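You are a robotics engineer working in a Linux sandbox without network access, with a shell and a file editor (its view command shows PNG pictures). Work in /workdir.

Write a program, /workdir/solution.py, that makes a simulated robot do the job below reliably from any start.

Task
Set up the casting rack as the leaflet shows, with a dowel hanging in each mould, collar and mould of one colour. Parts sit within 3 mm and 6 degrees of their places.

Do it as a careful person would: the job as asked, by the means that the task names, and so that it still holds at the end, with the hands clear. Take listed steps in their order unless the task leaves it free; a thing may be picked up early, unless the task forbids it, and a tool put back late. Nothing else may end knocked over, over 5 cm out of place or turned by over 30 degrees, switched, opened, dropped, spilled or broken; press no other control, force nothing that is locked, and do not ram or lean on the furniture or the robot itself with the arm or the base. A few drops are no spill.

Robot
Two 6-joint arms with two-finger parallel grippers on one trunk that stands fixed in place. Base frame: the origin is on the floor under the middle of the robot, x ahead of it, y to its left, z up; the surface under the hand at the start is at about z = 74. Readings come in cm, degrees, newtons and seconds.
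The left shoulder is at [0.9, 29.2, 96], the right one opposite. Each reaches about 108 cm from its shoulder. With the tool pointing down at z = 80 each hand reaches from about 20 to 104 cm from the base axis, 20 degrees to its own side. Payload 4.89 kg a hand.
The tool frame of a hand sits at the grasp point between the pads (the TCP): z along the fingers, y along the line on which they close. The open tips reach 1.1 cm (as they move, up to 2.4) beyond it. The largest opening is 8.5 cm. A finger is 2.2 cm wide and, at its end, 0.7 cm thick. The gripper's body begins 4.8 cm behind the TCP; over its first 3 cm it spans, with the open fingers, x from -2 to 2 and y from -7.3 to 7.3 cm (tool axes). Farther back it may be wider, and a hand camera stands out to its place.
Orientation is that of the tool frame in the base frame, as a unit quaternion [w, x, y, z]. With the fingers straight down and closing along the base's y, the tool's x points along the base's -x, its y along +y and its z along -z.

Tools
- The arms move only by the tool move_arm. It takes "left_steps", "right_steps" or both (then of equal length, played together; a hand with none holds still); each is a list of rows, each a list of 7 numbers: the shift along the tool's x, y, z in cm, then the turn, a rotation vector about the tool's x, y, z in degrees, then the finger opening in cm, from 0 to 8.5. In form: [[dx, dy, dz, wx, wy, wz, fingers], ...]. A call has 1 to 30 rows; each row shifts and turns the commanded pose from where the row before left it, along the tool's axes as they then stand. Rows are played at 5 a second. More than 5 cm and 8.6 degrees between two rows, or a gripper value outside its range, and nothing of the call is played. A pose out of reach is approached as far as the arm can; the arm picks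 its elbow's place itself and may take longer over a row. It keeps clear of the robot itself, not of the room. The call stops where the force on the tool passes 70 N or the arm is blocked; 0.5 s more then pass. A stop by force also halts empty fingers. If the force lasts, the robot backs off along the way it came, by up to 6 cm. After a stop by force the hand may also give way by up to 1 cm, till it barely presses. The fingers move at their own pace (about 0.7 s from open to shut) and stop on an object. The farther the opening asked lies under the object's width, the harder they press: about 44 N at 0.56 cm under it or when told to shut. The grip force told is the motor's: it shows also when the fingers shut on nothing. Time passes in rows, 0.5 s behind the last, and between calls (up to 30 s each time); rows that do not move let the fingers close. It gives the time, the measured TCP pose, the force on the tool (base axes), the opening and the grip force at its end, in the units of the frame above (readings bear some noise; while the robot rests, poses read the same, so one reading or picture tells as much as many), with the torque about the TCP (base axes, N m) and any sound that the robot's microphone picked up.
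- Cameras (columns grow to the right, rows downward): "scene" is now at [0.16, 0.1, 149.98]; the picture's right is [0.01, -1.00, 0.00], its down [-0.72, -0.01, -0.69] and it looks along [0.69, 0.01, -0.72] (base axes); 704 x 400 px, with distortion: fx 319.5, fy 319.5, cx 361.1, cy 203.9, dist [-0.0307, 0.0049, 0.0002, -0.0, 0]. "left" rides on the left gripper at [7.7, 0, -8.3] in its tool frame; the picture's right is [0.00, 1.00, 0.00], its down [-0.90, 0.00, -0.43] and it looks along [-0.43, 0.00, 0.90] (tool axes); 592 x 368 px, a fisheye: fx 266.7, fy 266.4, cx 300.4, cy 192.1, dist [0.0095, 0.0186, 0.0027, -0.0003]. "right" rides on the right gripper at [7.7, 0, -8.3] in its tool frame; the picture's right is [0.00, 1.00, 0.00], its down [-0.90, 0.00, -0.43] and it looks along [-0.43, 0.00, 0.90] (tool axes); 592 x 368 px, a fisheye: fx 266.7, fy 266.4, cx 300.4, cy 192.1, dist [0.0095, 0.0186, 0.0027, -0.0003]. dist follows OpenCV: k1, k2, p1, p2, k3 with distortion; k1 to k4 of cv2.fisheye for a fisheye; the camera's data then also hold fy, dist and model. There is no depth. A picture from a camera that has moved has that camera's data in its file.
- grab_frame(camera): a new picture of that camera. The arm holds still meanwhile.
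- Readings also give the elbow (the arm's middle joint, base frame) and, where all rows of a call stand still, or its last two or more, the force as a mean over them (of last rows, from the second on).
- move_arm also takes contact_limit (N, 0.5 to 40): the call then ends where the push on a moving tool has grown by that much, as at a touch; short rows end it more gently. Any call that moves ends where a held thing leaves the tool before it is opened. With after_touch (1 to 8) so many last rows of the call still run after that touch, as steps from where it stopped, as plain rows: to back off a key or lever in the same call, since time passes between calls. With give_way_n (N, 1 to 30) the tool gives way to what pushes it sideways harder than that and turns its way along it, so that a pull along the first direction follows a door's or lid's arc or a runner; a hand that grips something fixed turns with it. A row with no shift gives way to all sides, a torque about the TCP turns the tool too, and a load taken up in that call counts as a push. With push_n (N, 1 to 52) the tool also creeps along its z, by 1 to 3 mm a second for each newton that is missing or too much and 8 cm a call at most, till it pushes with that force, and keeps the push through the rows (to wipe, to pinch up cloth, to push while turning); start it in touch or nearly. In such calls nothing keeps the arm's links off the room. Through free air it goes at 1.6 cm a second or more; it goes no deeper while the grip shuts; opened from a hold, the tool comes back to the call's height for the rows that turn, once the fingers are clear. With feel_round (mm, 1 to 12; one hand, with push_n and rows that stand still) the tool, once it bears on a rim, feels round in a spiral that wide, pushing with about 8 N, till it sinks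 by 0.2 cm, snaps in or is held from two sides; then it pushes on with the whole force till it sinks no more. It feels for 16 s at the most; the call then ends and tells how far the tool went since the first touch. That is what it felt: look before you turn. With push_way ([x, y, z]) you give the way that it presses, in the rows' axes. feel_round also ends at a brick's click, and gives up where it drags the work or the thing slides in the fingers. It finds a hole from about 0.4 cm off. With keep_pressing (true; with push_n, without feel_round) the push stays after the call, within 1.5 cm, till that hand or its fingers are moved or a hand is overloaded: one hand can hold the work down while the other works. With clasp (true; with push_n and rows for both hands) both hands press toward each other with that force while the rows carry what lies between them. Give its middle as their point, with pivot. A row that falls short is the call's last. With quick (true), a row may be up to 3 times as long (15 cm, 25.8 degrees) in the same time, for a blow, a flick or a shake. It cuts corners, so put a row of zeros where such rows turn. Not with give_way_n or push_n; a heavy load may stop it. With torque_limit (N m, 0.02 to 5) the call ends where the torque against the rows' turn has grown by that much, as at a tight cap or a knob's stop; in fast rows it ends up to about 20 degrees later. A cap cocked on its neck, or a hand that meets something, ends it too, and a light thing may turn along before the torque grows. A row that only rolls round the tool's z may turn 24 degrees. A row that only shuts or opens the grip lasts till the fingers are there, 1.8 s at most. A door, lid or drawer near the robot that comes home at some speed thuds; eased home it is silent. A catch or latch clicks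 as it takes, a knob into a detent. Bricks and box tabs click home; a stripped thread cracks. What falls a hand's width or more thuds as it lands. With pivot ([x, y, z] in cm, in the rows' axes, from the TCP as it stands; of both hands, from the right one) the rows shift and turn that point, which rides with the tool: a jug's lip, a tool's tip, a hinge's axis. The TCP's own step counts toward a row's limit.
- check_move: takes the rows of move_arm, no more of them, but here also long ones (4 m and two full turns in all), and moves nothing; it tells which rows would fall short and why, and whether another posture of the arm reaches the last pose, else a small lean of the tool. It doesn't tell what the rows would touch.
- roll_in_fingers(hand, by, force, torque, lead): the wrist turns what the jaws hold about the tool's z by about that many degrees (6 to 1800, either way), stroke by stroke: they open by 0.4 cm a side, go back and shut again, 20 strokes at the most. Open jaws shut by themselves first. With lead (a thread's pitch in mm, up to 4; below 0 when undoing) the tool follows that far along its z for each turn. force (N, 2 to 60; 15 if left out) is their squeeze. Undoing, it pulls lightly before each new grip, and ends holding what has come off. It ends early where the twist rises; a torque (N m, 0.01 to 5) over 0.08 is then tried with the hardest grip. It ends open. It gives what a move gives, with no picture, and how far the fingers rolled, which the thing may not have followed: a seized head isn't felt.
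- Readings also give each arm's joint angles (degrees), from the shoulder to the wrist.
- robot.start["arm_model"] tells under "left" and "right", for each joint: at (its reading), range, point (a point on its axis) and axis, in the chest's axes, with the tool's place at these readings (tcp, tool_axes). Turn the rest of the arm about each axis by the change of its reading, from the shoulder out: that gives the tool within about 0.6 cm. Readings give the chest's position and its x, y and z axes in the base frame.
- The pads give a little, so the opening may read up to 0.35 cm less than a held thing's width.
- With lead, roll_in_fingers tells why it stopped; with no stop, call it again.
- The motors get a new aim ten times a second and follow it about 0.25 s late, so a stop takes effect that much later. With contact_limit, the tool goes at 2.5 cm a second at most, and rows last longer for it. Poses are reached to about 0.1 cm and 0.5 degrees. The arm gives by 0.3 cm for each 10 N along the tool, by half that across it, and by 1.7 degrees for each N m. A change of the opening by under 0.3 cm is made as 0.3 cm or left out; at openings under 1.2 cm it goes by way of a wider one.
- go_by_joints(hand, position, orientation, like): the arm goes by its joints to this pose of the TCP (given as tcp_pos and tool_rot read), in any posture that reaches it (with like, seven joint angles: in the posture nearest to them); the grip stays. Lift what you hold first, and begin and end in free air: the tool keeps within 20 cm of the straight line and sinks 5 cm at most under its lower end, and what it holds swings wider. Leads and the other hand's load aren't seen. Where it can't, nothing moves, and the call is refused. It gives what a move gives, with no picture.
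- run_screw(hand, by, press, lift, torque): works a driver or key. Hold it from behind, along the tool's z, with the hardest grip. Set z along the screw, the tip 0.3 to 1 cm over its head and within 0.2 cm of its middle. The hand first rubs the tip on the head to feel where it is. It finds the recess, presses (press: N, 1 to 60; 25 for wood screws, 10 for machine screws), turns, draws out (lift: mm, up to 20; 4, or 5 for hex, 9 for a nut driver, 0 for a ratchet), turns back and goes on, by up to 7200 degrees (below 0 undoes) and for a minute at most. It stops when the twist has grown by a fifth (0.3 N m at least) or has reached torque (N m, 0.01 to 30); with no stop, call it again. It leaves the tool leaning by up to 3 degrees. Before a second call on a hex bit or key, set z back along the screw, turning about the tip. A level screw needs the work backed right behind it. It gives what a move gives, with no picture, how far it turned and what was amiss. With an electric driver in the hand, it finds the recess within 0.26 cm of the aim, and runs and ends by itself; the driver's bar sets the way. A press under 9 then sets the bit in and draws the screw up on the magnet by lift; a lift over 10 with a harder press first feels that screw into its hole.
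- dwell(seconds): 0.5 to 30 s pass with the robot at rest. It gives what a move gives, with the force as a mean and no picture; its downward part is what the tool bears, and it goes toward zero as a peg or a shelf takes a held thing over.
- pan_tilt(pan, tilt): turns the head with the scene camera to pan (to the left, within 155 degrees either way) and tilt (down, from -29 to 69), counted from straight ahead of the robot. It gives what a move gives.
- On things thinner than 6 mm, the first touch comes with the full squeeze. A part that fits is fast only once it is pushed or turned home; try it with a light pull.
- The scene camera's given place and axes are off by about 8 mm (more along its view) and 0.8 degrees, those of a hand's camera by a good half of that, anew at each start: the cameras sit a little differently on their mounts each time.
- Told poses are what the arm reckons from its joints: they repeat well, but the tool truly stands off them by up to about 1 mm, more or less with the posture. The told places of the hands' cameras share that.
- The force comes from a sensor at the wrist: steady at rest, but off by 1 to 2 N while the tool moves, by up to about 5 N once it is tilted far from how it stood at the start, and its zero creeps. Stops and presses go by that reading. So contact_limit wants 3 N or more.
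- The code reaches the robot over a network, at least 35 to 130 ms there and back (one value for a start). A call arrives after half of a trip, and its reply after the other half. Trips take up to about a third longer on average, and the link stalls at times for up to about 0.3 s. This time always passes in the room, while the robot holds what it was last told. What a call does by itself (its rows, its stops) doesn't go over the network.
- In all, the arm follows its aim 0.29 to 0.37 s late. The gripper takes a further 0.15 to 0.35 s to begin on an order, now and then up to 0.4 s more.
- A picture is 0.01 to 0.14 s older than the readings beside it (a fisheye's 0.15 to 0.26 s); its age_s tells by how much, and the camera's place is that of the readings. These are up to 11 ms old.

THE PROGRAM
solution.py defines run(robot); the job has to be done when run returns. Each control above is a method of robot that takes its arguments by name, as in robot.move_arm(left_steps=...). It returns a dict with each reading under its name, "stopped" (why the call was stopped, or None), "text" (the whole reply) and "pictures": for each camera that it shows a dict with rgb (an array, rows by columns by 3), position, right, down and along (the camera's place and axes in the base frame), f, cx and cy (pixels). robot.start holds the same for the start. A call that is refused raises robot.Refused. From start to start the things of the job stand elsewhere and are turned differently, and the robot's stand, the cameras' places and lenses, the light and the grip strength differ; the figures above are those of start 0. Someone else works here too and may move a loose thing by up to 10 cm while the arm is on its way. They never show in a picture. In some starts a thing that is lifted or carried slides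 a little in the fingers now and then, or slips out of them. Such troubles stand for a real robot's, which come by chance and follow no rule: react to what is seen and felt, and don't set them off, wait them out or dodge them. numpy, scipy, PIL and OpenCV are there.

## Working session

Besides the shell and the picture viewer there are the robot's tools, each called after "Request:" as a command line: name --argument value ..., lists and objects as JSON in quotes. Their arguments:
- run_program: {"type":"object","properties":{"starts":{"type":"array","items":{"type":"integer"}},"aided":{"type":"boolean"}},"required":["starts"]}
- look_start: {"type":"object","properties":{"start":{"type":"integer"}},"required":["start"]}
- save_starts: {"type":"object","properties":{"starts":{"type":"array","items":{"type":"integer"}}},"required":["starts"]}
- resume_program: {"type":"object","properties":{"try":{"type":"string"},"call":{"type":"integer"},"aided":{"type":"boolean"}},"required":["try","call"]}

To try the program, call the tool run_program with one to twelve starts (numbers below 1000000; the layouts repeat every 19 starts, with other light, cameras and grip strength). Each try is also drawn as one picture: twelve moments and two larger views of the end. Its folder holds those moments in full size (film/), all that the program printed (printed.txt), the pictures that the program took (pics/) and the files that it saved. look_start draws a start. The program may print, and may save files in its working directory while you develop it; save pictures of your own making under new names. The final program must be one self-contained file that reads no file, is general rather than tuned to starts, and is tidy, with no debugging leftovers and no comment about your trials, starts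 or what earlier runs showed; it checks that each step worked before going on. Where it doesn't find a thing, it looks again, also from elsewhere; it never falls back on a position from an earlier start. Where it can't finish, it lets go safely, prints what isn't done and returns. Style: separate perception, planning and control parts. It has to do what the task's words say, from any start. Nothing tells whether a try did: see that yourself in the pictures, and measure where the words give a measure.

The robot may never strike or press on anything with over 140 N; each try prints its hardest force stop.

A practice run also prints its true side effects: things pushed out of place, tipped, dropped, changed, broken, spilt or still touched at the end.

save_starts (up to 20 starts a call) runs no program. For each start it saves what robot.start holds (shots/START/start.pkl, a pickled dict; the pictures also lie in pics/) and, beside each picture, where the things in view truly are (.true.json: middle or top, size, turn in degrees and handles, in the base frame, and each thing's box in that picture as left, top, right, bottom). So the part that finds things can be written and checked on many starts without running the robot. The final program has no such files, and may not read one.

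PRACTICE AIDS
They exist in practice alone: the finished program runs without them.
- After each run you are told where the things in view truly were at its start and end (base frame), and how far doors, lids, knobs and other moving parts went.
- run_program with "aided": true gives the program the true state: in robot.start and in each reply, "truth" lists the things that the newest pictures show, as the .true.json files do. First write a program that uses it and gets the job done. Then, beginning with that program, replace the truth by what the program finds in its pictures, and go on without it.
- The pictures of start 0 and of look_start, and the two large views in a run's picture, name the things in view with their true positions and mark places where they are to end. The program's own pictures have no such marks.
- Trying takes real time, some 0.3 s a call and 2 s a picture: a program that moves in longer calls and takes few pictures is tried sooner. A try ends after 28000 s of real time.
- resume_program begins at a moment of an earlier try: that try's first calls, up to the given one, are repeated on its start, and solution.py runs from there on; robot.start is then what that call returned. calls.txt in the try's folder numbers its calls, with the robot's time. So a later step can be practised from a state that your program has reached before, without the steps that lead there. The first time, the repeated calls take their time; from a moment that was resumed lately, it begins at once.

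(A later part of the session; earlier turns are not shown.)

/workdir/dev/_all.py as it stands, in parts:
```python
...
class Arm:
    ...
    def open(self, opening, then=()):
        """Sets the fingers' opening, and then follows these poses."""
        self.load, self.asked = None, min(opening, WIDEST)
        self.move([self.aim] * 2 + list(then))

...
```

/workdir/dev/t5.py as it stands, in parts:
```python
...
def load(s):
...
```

```bash
cd /workdir; cat src/60_job.py; cat dev/hook.py; cat build.py; cat dev/q.sh dev/p.sh dev/ed.py
```

```text
# ---------------------------------------------------------------------------
# Control: the job
# ---------------------------------------------------------------------------

MOST_SETBACKS = 24
LOOK_HEIGHT = 2.0
TAP_ROUNDS = [[(0, 0), (-0.15, 0), (0.15, 0), (0, 0.15), (0, -0.15)],
              [(0, 0), (-0.14, 0.14), (-0.14, -0.14), (0.14, 0.14), (0.14, -0.14), (-0.3, 0), (0.3, 0)],
              [(0, 0), (0, 0.3), (0, -0.3), (-0.45, 0), (0.45, 0)]]


class GiveUp(Exception):
    """The job can't be finished."""


class Job:
    """Works through the leaflet; after any setback it frees the hands, looks again and goes on."""

    def __init__(self, robot):
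        self.arms = {hand: Arm(robot, hand) for hand in HANDS}
        self.scene = self.planner = None

    def do(self):
        for _ in range(MOST_SETBACKS):
            try:
                if not self.scene:
                    self.survey()
                self.free_hands()
                self.find_missing()
                while self.scene.due_seats():
                    checkpoint(self)  # dev
                    self.advance()
                self.inspect()
                return
            except Setback as setback:
                print(f"Looking again: {setback}.")
        raise GiveUp("too many attempts failed")

    def finish(self):
        """Leaves the hands empty and clear, whatever came before."""
        for _ in range(4):
            try:
                if self.scene:
                    self.free_hands()
                for arm in self.arms.values():
                    self.park(arm)
                return
            except Setback as setback:
                print(f"While withdrawing: {setback}.")

    def undone(self):
        if not self.scene:
            return ["every step"]
        return [str(seat) for seat in itertools.chain(*self.scene.steps) if not seat.part]

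    # -- Getting about -------------------------------------------------------

    def fly(self, arm, goal):
        """Moves an empty hand directly between poses high over the table."""
        while not Postures(arm.hand, [goal]).slack[0] > 2:
            goal = goal.shifted(-EX)
        arm.move(sweep([waypoint(arm.hand, arm.aim), waypoint(arm.hand, goal)]))

    def way(self, arm, goal, opening, start=None):
        """The rows to a goal, with a pause at each corner."""
        legs = self.planner.route(arm.hand, start or arm.aim, goal, opening, arm.load)
        if not legs:
            raise Setback("there is no clear way")
        return [pose for leg in legs if leg for pose in leg + [leg[-1]] * (1 + (len(leg) > 1))]

    def travel(self, arm, goal):
        arm.move(self.way(arm, goal, arm.opening))

    def park(self, arm):
        goal = tool_pose(52, 48 * SIDES[arm.hand], 30)
        if np.linalg.norm(arm.aim.p - goal.p) > 3:
            self.travel(arm, goal) if self.planner else self.fly(arm, goal)

    def call(self, hand):
        """The arm of this hand, with the other one out of its way."""
        self.park(self.arms[HANDS[hand == HANDS[0]]])
        return self.arms[hand]

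    # -- Looking -------------------------------------------------------------

    def survey(self):
        """Finds the base, calibrates the cameras on it, and finds everything else."""
        views, base = [], None
        for x, y, height in ((58, 32, 34), (52, 18, 38), (62, 42, 38)):
            for hand, arm in self.arms.items():
                self.fly(arm, tool_pose(x, y * SIDES[hand], height))
                views.append(arm.look())
            base = find_base(Chart(views, *AREA))
            if base:
                break
        else:
            raise GiveUp("the base wasn't found")
        x, y, _ = base.pose.p
        for hand, side in SIDES.items():
            arm = self.call(hand)
            for dx, dy, height, yaw in ((-8, 33 * side, 22, 0), (12, 33 * side, 24, 0), (-2, 8 * side + 5, 18, 80),
                                        (-3, 8 * side, 23, 0), (-2, 8 * side - 5, 18, -80)):
                self.fly(arm, tool_pose(x + dx, y + dy, height, yaw))
                views.append(arm.look())
        base = calibrate(base, [arm.camera for arm in self.arms.values()], views)
        labels, clarity = read_labels(base, views)
        chart = Chart(views, *AREA)
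        scene = Scene(base, rack_seats(labels))
        if not convincing(evidence(base, views, ())) or clarity < 0.4 or not scene.chart_room(chart):
            raise Setback("the base and its surroundings weren't made out")
        scene.search(chart)
        scene.chart_clutter(chart)
        self.scene, self.planner = scene, Planner(scene)
        log("survey", base.pose.p.round(2), round(base.pose.yaw, 2), labels, [str(Body(a, None, c)) for a, c, _ in scene.missing()])  # dev

    def look_around(self, point, spread):
        """Pictures of a point's surroundings from three sides."""
        hand = HANDS[int(point[1] < 0)]
        views = []
        for dx, dy, height, yaw in ((-4, spread, 20, -35), (-6 - spread / 2, 0, 22, 0), (-4, -spread, 20, 35)):
            goal = self.planner.viewpoint(hand, tool_pose(point[0] + dx, point[1] + dy, height, yaw))
            if goal:
                arm = self.call(hand)
                self.travel(arm, goal)
                views.append(arm.look())
        return views

    def find_missing(self):
        """Looks for the parts that aren't accounted for, first where one was lost and then over the whole table."""
        table, (_, half_width) = self.scene.table
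        stops = [(self.scene.last_loss, 9)]
        stops += [(table.to_world((x, y * half_width, 0)), 13) for x in (-8, 12) for y in (0, -0.6, 0.6)]
        for place, spread in stops:
            if not self.scene.missing():
                break
            views = self.look_around(place, spread)
            if views:
                for part in self.scene.gone(views):
                    self.scene.forget(part)
                self.scene.search(Chart(views, *AREA))
                log("  find", [(str(p), p.middle.round(1), round(p.pose.tilt)) for p in self.scene.parts[-1:]], [str(Body(a, None, c)) for a, c, _ in self.scene.missing()])  # dev

    def confirm(self, arm, part, reach):
        """Looks at a part that is to be picked up, and at its neighbours."""
        view = arm.look()
        seen = self.scene.sighting(part, view, reach)
        absent = [other for other in self.scene.gone([view]) if other is not part] + [part] * (not seen)
        for other in absent:
            self.scene.forget(other)
        if absent:
            raise Setback(f"the {absent[-1]} isn't where it was")
        shift = np.linalg.norm(seen.middle - part.middle)
        log("   seen", (seen.middle - part.middle).round(2), ev(seen, view, self.scene.bodies(part)))  # dev
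        part.pose = seen.pose
        if shift > 0.7:
            raise Setback(f"the {part} has shifted")
        return view

    def sight_rack(self, view, seat):
        """Notes where this view shows the base and what is to carry a seat's part."""
        base = self.scene.sighting(self.scene.base, view, 0.5) or self.scene.base_anew([view])
        log("   rack", base and (base.pose.p - self.scene.base.pose.p).round(2), base and round(base.pose.yaw - self.scene.base.pose.yaw, 2), ev(base, view, self.scene.bodies(self.scene.base)))  # dev
        if base:
            self.scene.move_rack(base.pose)
        for support in seat.supports:
            seen = self.scene.sighting(support.part, view, 0)
            log("   support", seen and (seen.pose.p - support.part.pose.p).round(2), ev(seen, view, self.scene.bodies(support.part)))  # dev
            if seen:
                support.part.pose = seen.pose

    def inspect(self):
        """Looks the finished rack over."""
        views = self.look_around(self.scene.base.middle - 6 * EX, 14)
        amiss = self.scene.unseated(views)
        for part in amiss:
            self.scene.forget(part)
        if amiss:
            raise Setback(f"the {amiss[0]} no longer shows in its place")

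    # -- Handling ------------------------------------------------------------

    def advance(self):
        """Brings one part to its seat, or a step nearer to it."""
        seats = self.scene.due_seats()
        move = self.planner.next_move(seats)
        if not move:
            raise GiveUp(f"no {seats[0]} was found in reach")
        place, transfer = move
        arm = self.call(transfer.hand)
        log(transfer.part, isinstance(place, Spot) and place.pose.p.round(0), arm.hand, round(transfer.cost, 1), transfer.width, waypoint(arm.hand, transfer.part.pose * transfer.grip).round(0), round(transfer.shortfall, 2))  # dev
        self.take(arm, transfer)
        self.put(arm, place, transfer.twist, transfer.shortfall)
        if isinstance(place, Spot):
            raise Setback(f"the {transfer.part} had to be set down on the way")

    def take(self, arm, transfer):
        """Closes the fingers on a part."""
        part = transfer.part
        tool = part.pose * transfer.grip
        tips = tool.to_world(pad_corners(transfer.width))[:, 2].min()
        over = part.skin[:, 2].max() + 1.5 - tips
        hover = tool.shifted(max(TABLE_Z + TRAVEL_HEIGHT - tips, over) * upward(tool))
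        arm.open(transfer.opening, self.way(arm, hover, transfer.opening))
        self.confirm(arm, part, 1.2)
        tool = part.pose * transfer.grip
        above, near = [tool.shifted(height * upward(tool)) for height in (over, 0.4)]
        arm.move(straight(arm.aim, above, 1.0) + straight(above, near, GUARDED_ROW) + straight(near, tool, GENTLE_ROW),
                 TOUCH)
        self.confirm(arm, part, 0.6)
        tool = Pose((part.pose * transfer.grip).p, arm.aim.R)
        if np.linalg.norm(tool.p - arm.aim.p) > 0.1:
            arm.follow(straight(arm.aim, tool, GENTLE_ROW), TOUCH)
        if not arm.close_on(transfer.width):
            self.scene.forget(part)
            raise Setback(f"the {part} wasn't gripped")
        grip = part.pose.inverse() * arm.aim
        arm.load = Load(part, transfer.width, grip * Pose((0, grip.to_local(transfer.grip.p)[1], 0)))

    def put(self, arm, place, twist, shortfall=0.0):
        """Carries the held part to a seat or a spot, lowers it in by sight and touch, and lets go of it."""
        part = arm.load.part
        target = place.target(self.scene.base) * Pose.flat(0, 0, 0, twist)
        drawn = arm.aim.shifted((3.6 if part.shape is DOWEL and part.standing else 1.0) * upward(arm.aim))
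        hover = (target * arm.load.grip).shifted((place.depth + LOOK_HEIGHT + 1.0) * EZ)
        rows = straight(arm.aim, drawn, 0.6) + self.way(arm, hover, arm.opening, drawn)
        for taps in TAP_ROUNDS:
            arm.move(rows + straight(rows[-1], rows[-1].shifted(-EZ), GUARDED_ROW))
            goal = self.line_up(arm, place)
            if self.insert(arm, goal, place.depth, shortfall, taps):
                return self.leave(arm, place, shortfall)
            rise = max(1.5, goal.p[2] + place.depth + LOOK_HEIGHT + 1.0 - arm.aim.p[2])
            rows = straight(arm.aim, arm.aim.shifted(rise * EZ), 1.0)
        arm.move(rows)
        raise Setback(f"the {part} didn't go in")

    def line_up(self, arm, place):
        """Brings the held part over its place, as the camera shows both. Returns the tool's pose at that place."""
        load, part = arm.load, arm.load.part
        for _ in range(4):
            view = arm.look()
            seen = self.scene.held(part, view, load.grip)
            if not seen:
                raise Setback(f"the {part} doesn't show between the fingers")
            log("   held", load.grip.inverse().step_to(view.tool.inverse() * seen.pose).round(2), ev(seen, view, self.scene.bodies(part)))  # dev
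            part.pose, load.grip = seen.pose, seen.pose.inverse() * view.tool
            if isinstance(place, Seat):
                self.sight_rack(view, place)
            target = aligned(part.shape, place.target(self.scene.base), part.pose)
            over = target.shifted((place.depth + LOOK_HEIGHT) * EZ)
            errors = np.abs(over.to_world(part.shape.skin) - part.skin).max(0)
            log("   error", errors.round(2))  # dev
            if errors[:2].max() < 0.8 and errors[2] < 4.0:
                break
            arm.move(self.way(arm, over * load.grip, arm.opening) if errors[:2].max() > 3.0
                     else straight(arm.aim, over * load.grip, 1.0), TOUCH)
        return target * load.grip

    def insert(self, arm, goal, depth, shortfall, taps):
        """Lowers the held part until it bears; while that is on a rim, tries again at the next of these offsets.

        Returns whether the part went all the way.
        """
        sideways = unit(goal.R[:, 1] * (1, 1, 0))
        mouth = max(depth, shortfall)
        for along, across in taps:
            aimed = goal.shifted(along * np.cross(EZ, sideways) + across * sideways)
            over = aimed.shifted((mouth + 0.4) * EZ)
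            poses = [arm.aim]
            if arm.aim.p[2] < over.p[2]:
                poses += straight(arm.aim, arm.aim.shifted((over.p[2] - arm.aim.p[2] + 0.3) * EZ), GUARDED_ROW)
            poses += straight(poses[-1], over, GUARDED_ROW) + [over]
            for height, row in ((depth - 0.4, GENTLE_ROW), (0.4, GUARDED_ROW), (-0.4, GENTLE_ROW)):
                end = aimed.shifted(max(height, shortfall - 0.4) * EZ)
                if end.p[2] < poses[-1].p[2]:
                    poses += straight(poses[-1], end, row)
            arm.follow(poses[1:], TOUCH)
            gap = arm.pose.p[2] - goal.p[2]
            log("   lowered", along, across, round(gap, 2), arm.force)  # dev
            if gap < shortfall + np.clip(0.4 * depth, 0.3, 0.6):
                return True
            if gap > mouth + 0.8:
                break
        return False

    def leave(self, arm, place, shortfall):
        """Lets go of the held part, and checks that it sits in its place."""
        part, scene = arm.load.part, self.scene
        part.pose = aligned(part.shape, place.target(scene.base), part.pose)
        tips = arm.aim.to_world(pad_corners(arm.opening))[:, 2].min()
        clear = arm.aim.shifted((part.skin[:, 2].max() + shortfall + 2.5 - tips) * EZ)
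        arm.open(arm.load.width + RELEASE_MARGIN, straight(arm.aim, clear, 1.0))
        view = arm.look()
        if isinstance(place, Seat):
            self.sight_rack(view, place)
        seen = scene.sighting(part, view, 0.5)
        log("   verify", seen and (seen.pose.p - place.target(scene.base).p).round(2), ev(seen, view, scene.bodies(part)))  # dev
        if not seen or isinstance(place, Seat) and not place.holds(seen, scene.base):
            scene.forget(part)
            raise Setback(f"the {part} doesn't sit in its place")
        part.pose = seen.pose
        scene.settle()

    def free_hands(self):
        """Sets down what a hand still holds, and raises the hands over the parts."""
        for arm in self.arms.values():
            if arm.load:
                self.unload(arm)
            if arm.dropped:
                self.scene.forget(arm.dropped)
                arm.dropped = None
            lack = TABLE_Z + TRAVEL_HEIGHT + 2.5 - arm.aim.p[2]
            if lack > 0:
                arm.open(max(arm.opening + 1.0, arm.asked), straight(arm.aim, arm.aim.shifted(lack * upward(arm.aim)), 1.0))

    def unload(self, arm):
        """Puts the held part back or on a free spot; failing that, lowers it where it is until it bears."""
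        load = arm.load
        way_out = load.tries < 3 and self.planner.unloading(arm.hand, load)
        load.origin, load.tries = None, load.tries + 1
        if way_out:
            return self.put(arm, *way_out)
        drop = load.part.skin[:, 2].min() - TABLE_Z + 0.5
        arm.follow(straight(arm.aim, arm.aim.shifted(-drop * EZ), GUARDED_ROW / 2), TOUCH)
        arm.dropped = load.part
        arm.open(load.width + RELEASE_MARGIN)


def run(robot):
    job = Job(robot)
    try:
        job.do()
    except GiveUp as reason:
        print(f"Stopped: {reason}.")
    job.finish()
    undone = job.undone()
    print("Not done: " + ", ".join(undone) + "." if undone else "The rack is set up.")


# ---- development hook ----
import pickle as _pickle, time as _time, traceback as _traceback, io as _io, os as _os, json as _json
_CALLS = []
_OPT = _json.loads('''@OPT@''')
_SHAPES = {s.name: s for s in (BASE, LEVEL, JACKET, MOULD, UPRIGHT, BAR, DOWEL, LEAFLET)}
_BASE = [0]


def log(*a):
    print(f"[{len(_CALLS)}]", *a)


def ev(body, view, others):
    if not body:
        return None
    e = evidence(body, [view], others)
    return f"e{e.edges:.2f} p{e.paint:.2f} n{e.count}"


def _freeze(x, memo):
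    if isinstance(x, Shape) and x.name in _SHAPES:
        return ("shape", x.name)
    if isinstance(x, (list, tuple)):
        return (type(x).__name__, [_freeze(y, memo) for y in x])
    if type(x).__name__ in ("Scene", "Body", "Pose", "Seat", "Shape", "Box", "Rod", "Clutter", "Camera"):
        if id(x) in memo:
            return ("ref", id(x))
        memo[id(x)] = 1
        return ("obj", (id(x), type(x).__name__, {k: _freeze(v, memo) for k, v in x.__dict__.items()}))
    return ("raw", x)


def _thaw(t, memo):
    k, v = t
    if k == "shape":
        return _SHAPES[v]
    if k in ("list", "tuple"):
        return (list if k == "list" else tuple)(_thaw(y, memo) for y in v)
    if k == "ref":
        return memo[v]
    if k == "obj":
        x = memo[v[0]] = object.__new__(globals()[v[1]])
        x.__dict__.update({a: _thaw(b, memo) for a, b in v[2].items()})
        return x
    return v


def checkpoint(job):
    import gzip
    state = [job.scene] + [[a.camera, a.aim, a.asked] for a in job.arms.values()]
    _pickle.dump(_freeze(state, {}), gzip.open(f"state{len(_CALLS)}.gz", "wb", 1))


def _restore(job, path):
    import gzip
    state = _thaw(_pickle.load(gzip.open(path)), {})
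    job.scene, job.planner = state[0], Planner(state[0])
    for a, (a.camera, a.aim, a.asked) in zip(job.arms.values(), state[1:]):
        pass


class _Recorder:
    def __init__(self, robot):
        self._robot, self.start, self.Refused = robot, robot.start, robot.Refused

    def __getattr__(self, name):
        def call(**kw):
            t = _time.time()
            reply = getattr(self._robot, name)(**kw)
            kept = dict(reply, real=_time.time() - t)
            kept["pictures"] = {c: {k: v for k, v in p.items() if k != "rgb"} for c, p in reply.get("pictures", {}).items()}
            _CALLS.append((name, kw, kept))
            if name == "grab_frame":
                cv2.imwrite(f"c{len(_CALLS)}.png", np.asarray(reply["pictures"][kw["camera"]]["rgb"])[..., ::-1])
            return reply
        return call


_init, _due = Job.__init__, Scene.due_seats


def _new_init(self, robot):
    _init(self, robot)
    if _OPT.get("state"):
        _restore(self, _OPT["state"])


def _new_due(self):
    empty = [[s for s in seats if not s.part] for k, seats in enumerate(self.steps) if k not in _OPT.get("skip", [])]
    return next(filter(None, empty), [])


Job.__init__, Scene.due_seats = _new_init, _new_due
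if _OPT.get("skip"):
    Job.inspect = lambda self: None
exec(_OPT.get("exec", ""))
_run = run


def run(robot):
    t = _time.time()
    try:
        _run(_Recorder(robot))
    except Exception:
        print(_traceback.format_exc())
    finally:
        _pickle.dump((dict({k: v for k, v in robot.start.items() if k != "pictures"}, opt=_OPT), _CALLS), open("calls.pkl", "wb"))
        print("real time", round(_time.time() - t), "cpu", round(_time.process_time()), "calls", len(_CALLS))
import glob,sys,json
dev='--dev' in sys.argv
parts=[open(f).read().rstrip('\n')+'\n' for f in sorted(glob.glob('/workdir/src/*.py'))]
src='\n\n'.join(parts)
if dev:
    opt=dict(eval('dict('+(sys.argv[2] if len(sys.argv)>2 else '')+')'))
    src+=open('/workdir/dev/hook.py').read().replace("_json.loads('''@OPT@''')",repr(opt))
else: src=''.join(l for l in src.splitlines(True) if not l.rstrip().endswith('# dev'))
open('/workdir/solution.py','w').write(src)
compile(src,'solution.py','exec'); print(len(src.splitlines()),'lines')
#!/bin/bash
# short form: only picks, setbacks, taps and large in-hand changes
python3 - "$@" <<'P'
import sys,re
for d in sys.argv[1:]:
    print('==',d); line=''
    for l in open(d+'/printed.txt'):
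        l=re.sub(r' +',' ',l.rstrip()).replace('[ ','[').replace(' ]',']')
        m=re.match(r'\[(\d+)\] (\w+)(.*)',l)
        if not m:
            if re.match(r'Look|Stop|Not|While|The|real|Trace| File|\w*Error',l): print(line); line=''; print(l[:150])
            continue
        n,k,r=m.groups(); nums=[float(x) for x in re.findall(r'-?\d+\.?\d*(?:e-?\d+)?',r)]
        if k in('scores','rack','support','error','inspect','grip'):
            if k=='rack' and ('None' in r or max(map(abs,nums[:2]))>.15): line+=f' RACK{n}{r[:24]}'
            if k=='grip' and abs(nums[0]-nums[1])>.15: line+=f' GRIP{nums[:2]}'
        elif k=='seen':
            if 'None' in r or max(map(abs,nums[:2]))>.3 or nums[3]<.7: line+=f' seen{n}{r}'
        elif k=='held':
            if max(map(abs,nums[:3]))>.15 or nums[6]<.75: line+=f' held{n}{r[:-10]}'
        elif k=='lowered': line+=f' L{nums[2]}'+(f'@{nums[0]},{nums[1]}' if nums[0] or nums[1] else '')
        elif k=='verify':
            if 'None' in r or max(map(abs,nums[:2]))>.2 or nums[3]<.75: line+=f' verify{n}{r}'
        elif k=='stop': line+=f' STOP{n}{r[:70]}'
        else:
            if line: print(line)
            line=f'[{n}] {k}{r}'.replace(' False','').replace('. ',' ').replace('.]',']').replace('] 0.0',']')[:150]
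    print(line)
P
#!/bin/bash
grep -E '^(\[|Look|Stop|Not|While|The|real|Trace|  File|[A-Za-z]*Error)' $1/printed.txt | grep -v "${2:-scores}" | cut -c1-260 | sed 's/stopped in row/row/; s/(.* hand): the force.*now l*//; s/  */ /g; s/\[ /[/g; s/ \]/]/g' | cut -c1-${3:-140}
def sub(f,*pairs):
    f='/workdir/src/'+f; s=open(f).read()
    for a,b in zip(pairs[::2],pairs[1::2]):
        assert a in s,(f,a)
        s=s.replace(a,b)
    open(f,'w').write(s)
def between(f,a,b,new):
    f='/workdir/src/'+f; s=open(f).read(); i=s.index(a); j=s.index(b,i) if b else len(s)
    open(f,'w').write(s[:i]+new+s[j:])
```

```bash
cd /workdir; ls dev runs; dev/q.sh runs/010_start5 runs/011_start1
```

```text
dev:
D1.pkl
D3.pkl
_all.py
ba.py
c1.py
cam0.py
e1.py
ed.py
h1.py
held_008_start0.pkl
hook.py
lib.py
m1.py
m10.py
m11.py
m2.py
m3.py
m4.py
m5.py
m6.py
m7.py
m8.py
m9.py
o1.py
p.sh
q.sh
r.py
s1.py
s2.py
scene0.pkl
scene1.pkl
scene2.pkl
scene3.pkl
scene4.pkl
scene5.pkl
t1.py
t2.py
t3.py
t4.py
t5.py
t6.py
z.py

runs:
002_start1
003_start1
004_start1
005_start0
005_start1
005_start2
005_start3
005_start4
005_start5
006_start0
007_start0
008_start0
009_start0
010_start5
011_start1bash: dev/q.sh: Permission denied
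```

```bash
cd /workdir; chmod +x dev/*.sh; dev/q.sh runs/010_start5 runs/011_start1; cat dev/lib.py dev/r.py dev/m11.py; ls shots; ls runs/011_start1 | head -30
```

```text
== runs/010_start5
[26] survey [79.85 14.36 74] -89.85 ['purple', 'yellow', 'pink', 'teal'] []
[26] spirit level right 0.0 2.8 [75 -22 77 15 -0 0] seen28 [-0.05 -0. 0.] e0.69 p0.96 n71 L0.02
[37] jacket left 0.0 4.95 [82 45 78 15 -0 0] held45 [-0.02 0.02 -0.02 0.62 0.12 -0.01] e0.74 L0.0
[48] jacket left 0.3 4.95 [73 41 78 -45 -0 0] L0.05
[59] jacket left 0.2 4.95 [74 49 78 -30 -0 0] L0.04
[69] jacket left 3.6 4.95 [102 44 78 -26 35 -6] seen71 [0.07 0.05 0.] e0.61 p0.92 n103 seen73 [-0.02 0.03 0.] e0.56 p0.73 n103 held76 [0.3 0.06 -0.04 2.39 -4.51 0.09] e0.87 L0.08
[79] purple mould left 0.1 4.8 [66 -12 80 -75 -0 0] L0.01
[90] yellow mould right 2.0 4.8 [77 -32 80 15 30 0]
Looking again: the yellow mould isn't where it was.
[101] find [('yellow mould', array([70.2, -31.9, 76.4]), 0)] []
[101] yellow mould right 2.2 4.8 [69 -32 80 0 30 0] L0.08
[113] pink mould left 0.4 4.8 [65 -26 80 -60 10 0] L0.04
[125] teal mould right 0.3 4.8 [76 -10 80 30 10 0] L0.03
[137] upright left 0.5 1.8 [65 34 83 46 -0 0] L-0.01
[147] upright left 4.6 1.8 [102 36 84 -56 40 -0] L1.26 L1.49@-0.15,0.0 L1.49@0.15,0.0 L1.51@0.0,0.15 L1.27@0.0,-0.15 L1.29 L1.52@-0.14,0.14 L1.27@-0.14,-0.14 L1.5@0.14,0.14 L1.29@0.14,-0.14 L1.29@-0.3,0.0 L1.52@0.3,0.0 L1.23 L1.52@0.0,0.3 L1.26@0.0,-0.3 L1.36@-0.45,0.0 L1.52@0.45,0.0
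Looking again: the upright didn't go in.
 L0.05
[182] upright left 4.6 1.8 [102 36 84 -55 40 -0] held190 [0.03 0.26 0.03 1.81 0.09 0.55] e0.92 L0.04 verify193 [0.21 0.06 0.] e0.83 p0.98 n69
[193] bar left 1.1 3.0 [63 13 77 -93 -0 25] L0.08
[205] purple dowel right 5.7 1.78 [87 -24 86 76 41 -1] held213 [-0.19 0.01 -0.02 -0.02 0.66 -0.01] e0.92 RACK213 None None None L0.04
[217] yellow dowel right 2.1 1.78 [86 -27 87 15 30 -0] seen219 [-0.36 0.09 0.] e0.82 p0.91 n93 L0.05
[229] pink dowel right 1.6 1.78 [90 -15 87 60 20 1] held236 [0.31 0.09 0. 0.38 -1.86 -0.] e0.87 L0.04
[240] teal dowel right 0.8 1.78 [88 -19 86 15 12 -1] L0.03
The rack is set up.

real time 1161 cpu 39 calls 259

== runs/011_start1
[26] survey [75.78 5.13 74] -91.06 ['purple', 'yellow', 'pink', 'teal'] []
[26] spirit level right 0.1 2.8 [84 -6 77 15 3 -1] L0.75 L0.82@-0.15,0.0 L0.26@0.15,0.0
[40] jacket left 0.0 4.95 [62 49 78 15 -0 0] L0.04
[50] jacket left 0.1 4.95 [65 39 78 -30 -0 0] L0.01
[61] jacket left 0.2 4.95 [59 30 78 -45 -0 0] L0.01
[72] jacket left 0.3 4.95 [69 30 78 -60 -0 0] L0.05
[83] purple mould right 0.9 4.8 [82 -28 80 15 20 -0] held90 [0.25 0.06 -0.14 0.15 -1.45 -0.] e0.88 L-0.1
[93] yellow mould right 0.3 4.8 [72 -21 80 15 10 0] held100 [0.21 0.15 -0.17 1.19 -0.24 0.] e0.81 L3.29 L-0.1@-0.15,0.0
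[106] pink mould left 0.1 4.8 [59 -8 80 -60 -0 0] L0.05
[116] teal mould left 0.0 4.8 [62 -20 80 -60 -0 0] L0.09
[126] upright left 3.2 1.8 [93 36 84 56 10 0] L0.01
[139] upright left 0.4 1.8 [94 42 84 -9 10 0] L0.04
[149] bar left 1.1 3.0 [66 8 78 -91 0 -1] L0.05
[160] purple dowel right 2.1 1.78 [92 -27 87 -60 19 0] held168 [0.14 -0.25 -0.01 -1.43 -0.76 -0.] e0.91 RACK168 [0. 0.18 0.] 0.06 e0.92 L0.0
[172] yellow dowel right 0.5 1.78 [93 -31 86 0 12 -1] L0.01
[184] pink dowel right 1.5 1.78 [90 -18 87 -45 20 -1] held191 [0.33 -0.28 -0. -1.52 -1.77 0.01] e0.87 L-0.01
[195] teal dowel right 0.3 1.78 [91 -23 86 -0 11 0] seen197 [0.36 0.08 0.] e0.71 p0.85 n91 L0.03
The rack is set up.

real time 1002 cpu 38 calls 214

import glob,pickle,time,sys,os
_src=''.join(open(f).read()+'\n\n' for f in sorted(glob.glob('/workdir/src/*.py')))
_src+=open('/workdir/dev/hook.py').read().replace("_json.loads('''@OPT@''')",'{}')+'\ndef checkpoint(job): pass\n'
open('/workdir/dev/_all.py','w').write(_src)
import time as _t; _t.sleep=lambda s:None
exec(compile(_src,'/workdir/dev/_all.py','exec'))
PAL=dict(table=(200,120,60),grey=(60,60,60),neutral=(130,130,130),pine=(120,200,240),board=(90,120,150),walnut=(20,40,140),lime=(0,255,0),yellow=(0,230,255),teal=(180,180,0),purple=(160,0,120),pink=(180,100,255),white=(255,255,255),unseen=(0,0,0))
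def labimg(v): return np.array([PAL[m] for m in MATERIALS],np.uint8)[v.labels][::-1,::-1]
def overlay(v,bodies,sc=2,around=None,size=150,others=None):
    im=cv2.resize(np.clip(v.image[...,::-1],0,255).astype(np.uint8),None,fx=sc,fy=sc,interpolation=cv2.INTER_CUBIC)
    for b in bodies:
        p,u,n=v.outline(b,[o for o in (bodies if others is None else others) if o is not b])
        if not len(u): continue
        off,w=v.nearest_edges(u,n,2,b.materials)
        for a,o,ww in zip(u,off,w): cv2.circle(im,tuple(np.round((a+.5)*sc-.5).astype(int).tolist()),1,(0,255,0) if ww>.3 and abs(o)<1 else (0,0,255),-1)
    if around is not None:
        x,y=(v.project(np.array(around,float))*sc).astype(int); h=int(size*sc/2)
        x=np.clip(x,0,im.shape[1]); y=np.clip(y,0,im.shape[0])
        im=cv2.copyMakeBorder(im,h,h,h,h,0)[y:y+2*h,x:x+2*h]
    return np.ascontiguousarray(im[::-1,::-1])
def tile(ims,cols,path='/workdir/v/a.png'):
    h=max(i.shape[0] for i in ims); w=max(i.shape[1] for i in ims)
    ims=[cv2.copyMakeBorder(np.ascontiguousarray(i),0,h-i.shape[0],0,w-i.shape[1],0) for i in ims]
    while len(ims)%cols: ims.append(ims[0]*0)
    cv2.imwrite(path,np.vstack([np.hstack(ims[i:i+cols]) for i in range(0,len(ims),cols)]))
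def log(*a): print(f"[{getattr(sys.modules['lib'],'NCALL',0)}]",*a)
def ev(body, view, others):
    if not body: return None
    e = evidence(body, [view], others); return f"e{e.edges:.2f} p{e.paint:.2f} n{e.count}"
class End(BaseException): pass
class Replay:
    """feeds a recorded try to the present code, up to call `until`"""
    class Refused(Exception): pass
    def __init__(s,d,until=10**9):
        s.d=d; s.start,s.calls=pickle.load(open(d+'/calls.pkl','rb')); s.n=0; s.until=until; _OPT.clear(); _OPT.update(s.start.get('opt',{})); exec(_OPT.get('exec',''),globals())
    def picture(s,n):
        r=s.calls[n-1][2]; c=list(r['pictures'])[0]
        if os.path.exists(f'{s.d}/c{n}.png'): return c,dict(r['pictures'][c],rgb=cv2.imread(f'{s.d}/c{n}.png')[...,::-1].copy())
        fs=sorted([f for f in glob.glob(s.d+'/pics/*.png') if '/000_' not in f],key=lambda f:int(os.path.basename(f).split('_')[0]))
        k=sum(x[0]=='grab_frame' for x in s.calls[:n-1])
        return c,dict(r['pictures'][c],rgb=cv2.imread(fs[k])[...,::-1].copy())
    def _next(s,name):
        if s.n>=min(s.until,len(s.calls)): raise End()
        nm,kw,r=s.calls[s.n]
        if nm!=name: print('replay diverged at',s.n+1,name,nm); raise End()
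        s.n+=1; sys.modules['lib'].NCALL=s.n
        if nm=='grab_frame': c,p=s.picture(s.n); r=dict(r,pictures={c:p})
        return r
    def move_arm(s,**kw): return s._next('move_arm')
    def grab_frame(s,**kw): return s._next('grab_frame')
# replay a try up to a call; shows overlays of the evidence() calls made on the listed pictures
from lib import *
import lib
def replay(d,until,show=(),quiet=True):
    R=Replay(d,until); seen={}
    ev0=lib.evidence; V0=lib.View
    class V(V0):
        def __init__(s,*a): V0.__init__(s,*a); s.n=R.n; views[R.n]=s if (R.n in show or not show) else None
    views={}
    lib.View=V
    def evs(body,vs,others):
        e=ev0(body,vs,others)
        if len(vs)==1 and vs[0].n in show: seen.setdefault(vs[0].n,[]).append((body.at(body.pose),[o.at(o.pose) for o in others],e))
        return e
    lib.evidence=evs
    if quiet: lib.log=lambda *a:None
    job=Job(R)
    try: job.do()
    except (End,GiveUp,Setback) as e: print('end',R.n,repr(e))
    lib.evidence=ev0; lib.View=V0
    return job,views,seen
if __name__=='__main__':
    d=sys.argv[1]; show=[int(x) for x in sys.argv[2:]]
    job,views,seen=replay(d,max(show),show); ims=[]
    for n in show:
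        bs={}
        for b,o,e in seen.get(n,[]):
            print(n,b,np.round(e,2),b.pose.p.round(2),round(b.pose.tilt,1)); bs.setdefault((b.shape,b.colour),(b,o))
        v=views[n]; im=overlay(v,[],sc=1.25)
        for b,o in bs.values():
            x=overlay(v,[b],sc=1.25,others=o); m=(x!=overlay(v,[],sc=1.25)).any(-1); im[m]=x[m]
        ims.append(im)
    tile(ims,2)
from r import *
import lib
for d,last in zip(sys.argv[1::2],sys.argv[2::2]):
    p0,i0=Arm.play,Job.insert; G={}
    def play(self,poses,touch):
        r=p0(self,poses,touch)
        if G and self.load:
            g=G['goal']; inv=self.load.grip.inverse(); want,got=g*inv,self.pose*inv
            side=unit(g.R[:,1]*(1,1,0)); al=np.cross(EZ,side); e=got.p-want.p
            aim=(poses[-1].p-g.p)
            rot=np.degrees(turn_vector(got.R@want.R.T))
            print(lib.NCALL,self.load.part,'aim',np.round([aim@al,aim@side],2),'foot',np.round([e@al,e@side,e[2]],2),'rot',np.round([rot@al,rot@side,rot[2]],2),'F',np.round([self.force@al,self.force@side,self.force[2]],1))
        return r
    def ins(self,arm,goal,*a):
        G['goal']=goal
        try: return i0(self,arm,goal,*a)
        finally: G.clear()
    Arm.play,Job.insert=play,ins
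    replay(d,int(last),[0])
    Arm.play,Job.insert=p0,i0
0
1
10
11
12
13
14
15
16
17
18
2
3
4
5
6
7
8
9
c100.png
c104.png
c108.png
c11.png
c110.png
c113.png
c116.png
c118.png
c120.png
c123.png
c126.png
c128.png
c13.png
c130.png
c134.png
c136.png
c139.png
c141.png
c143.png
c146.png
c149.png
c15.png
c151.png
c153.png
c156.png
c159.png
c162.png
c164.png
c168.png
c172.png
```

```bash
cd /workdir; cp -r src /tmp/src_011; cat > dev/m12.py <<'E'
import pickle,sys,numpy as np,collections
s,calls=pickle.load(open(sys.argv[1]+'/calls.pkl','rb'))
T=collections.defaultdict(lambda:np.zeros(4)); t=0
for n,kw,r in calls:
    k=n if n!='move_arm' else ('touch' if 'contact_limit' in kw else 'free')
    rows=kw.get('left_steps') or kw.get('right_steps') or []
    T[k]+=(1,len(rows),r['t']-t,r['real']); t=r['t']
for k,v in T.items(): print(k,v.round())
h=collections.Counter()
for n,kw,r in calls:
    if n=='move_arm' and 'contact_limit' not in kw:
        for row in kw.get('left_steps') or kw.get('right_steps'):
            d=np.linalg.norm(row[:3]); a=np.linalg.norm(row[3:6])
            h['still' if d<1e-3 else 'turn' if a/7>d/3 and a>3 else 'fast' if d>1.1 else 'slow']+=1
print(h)
E
python3 dev/m12.py runs/011_start1; python3 dev/m11.py runs/010_start5 182 2>&1 | grep upright
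```

```text
145 upright aim [0. 0.] foot [-0.1  -0.05 -0.01] rot [ 0.11  0.02 -0.22] F [-0.   0.4  2.4]
156 upright aim [0. 0.] foot [-0.15 -0.12  1.27] rot [ 0.23 -0.4   0.12] F [-1.5 -0.1  5.7]
157 upright aim [-0.15  0.  ] foot [-0.14  0.11  1.49] rot [-0.29  0.06  0.07] F [-1.2  0.1  5.8]
158 upright aim [ 0.15 -0.  ] foot [0.15 0.04 1.49] rot [-0.29  0.21  0.07] F [-1.1 -0.3  6. ]
159 upright aim [0.   0.15] foot [-0.05  0.1   1.51] rot [ 0.17 -0.03 -0.35] F [-0.9 -0.   6.1]
160 upright aim [-0.   -0.15] foot [-0.15 -0.14  1.27] rot [ 0.08 -0.18  0.06] F [-0.5 -0.2  5.5]
163 upright aim [0. 0.] foot [-0.11 -0.13  1.29] rot [ 0.2  -0.16  0.17] F [-0.7 -0.8  6.6]
164 upright aim [-0.14  0.14] foot [-0.07  0.18  1.51] rot [ 0.07  0.46 -0.16] F [-0.3  0.9  5.9]
165 upright aim [-0.14 -0.14] foot [-0.17 -0.12  1.27] rot [-0.   -0.05 -0.37] F [-0.4  0.4  6.3]
166 upright aim [0.14 0.14] foot [0.07 0.12 1.5 ] rot [ 0.01 -0.16 -0.01] F [-1.4 -0.2  5.9]
167 upright aim [ 0.14 -0.14] foot [-0.07 -0.14  1.29] rot [-0.06 -0.27  0.14] F [-1.6  0.4  6.3]
168 upright aim [-0.3  0. ] foot [-0.17 -0.1   1.28] rot [0.26 0.21 0.02] F [ 0.  -0.6  5.6]
169 upright aim [ 0.3 -0. ] foot [0.25 0.07 1.52] rot [-0.16  0.09  0.54] F [-0.9 -0.3  6.5]
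172 upright aim [0. 0.] foot [-0.11 -0.16  1.23] rot [-0.05 -0.18 -0.43] F [-0.7 -0.3  5.7]
173 upright aim [0.  0.3] foot [0.02 0.43 1.51] rot [-0.14  0.03  0.33] F [-1.  -0.5  6.8]
174 upright aim [-0.  -0.3] foot [-0.07 -0.13  1.26] rot [-0.55 -0.08 -0.13] F [-1.8  0.6  5.2]
175 upright aim [-0.45  0.  ] foot [-0.26 -0.13  1.34] rot [ 0.48  0.66 -0.26] F [ 0.6 -0.3  5.3]
176 upright aim [ 0.45 -0.  ] foot [0.31 0.02 1.52] rot [-0.06 -0.44  0.18] F [-0.9 -0.4  6.2]
Looking again: the upright didn't go in.
180 upright aim [0. 0.] foot [-0.1   0.01  0.05] rot [ 0.1   0.09 -0.19] F [-1.6 -1.1  3.9]Traceback (most recent call last):
  File "/workdir/dev/m12.py", line 7, in <module>
    T[k]+=(1,len(rows),r['t']-t,r['real']); t=r['t']
                       ~^^^^^
KeyError: 't'
```

```bash
cd /workdir; python3 - <<'E'
import pickle
s,calls=pickle.load(open('runs/011_start1/calls.pkl','rb'))
print([ (n,list(r.keys())) for n,kw,r in calls[:2]])
E
sed -i "s/r\['t'\]-t,r\['real'\]); t=r\['t'\]/r.get('t',t)-t,r['real']); t=r.get('t',t)/" dev/m12.py; python3 dev/m12.py runs/011_start1
```

```text
[('move_arm', ['stopped', 'text', 't', 'left_tcp_pos', 'left_tool_rot', 'left_force', 'left_moment', 'left_grip_width', 'left_finger_force', 'left_joint angles', 'left_elbow', 'right_tcp_pos', 'right_tool_rot', 'right_force', 'right_moment', 'right_grip_width', 'right_finger_force', 'right_joint angles', 'right_elbow', "left joints allow a turn about the tool's z of", 'chest position', 'chest axes', 'head pan, tilt', 'pictures', 'real']), ('grab_frame', ['stopped', 'text', 'taken', 'pictures', 'real'])]
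free [  90. 1200.  381.  444.]
grab_frame [ 80.   0.   0. 158.]
touch [ 44. 741. 212. 338.]
Counter({'fast': 652, 'still': 269, 'slow': 160, 'turn': 119})
```

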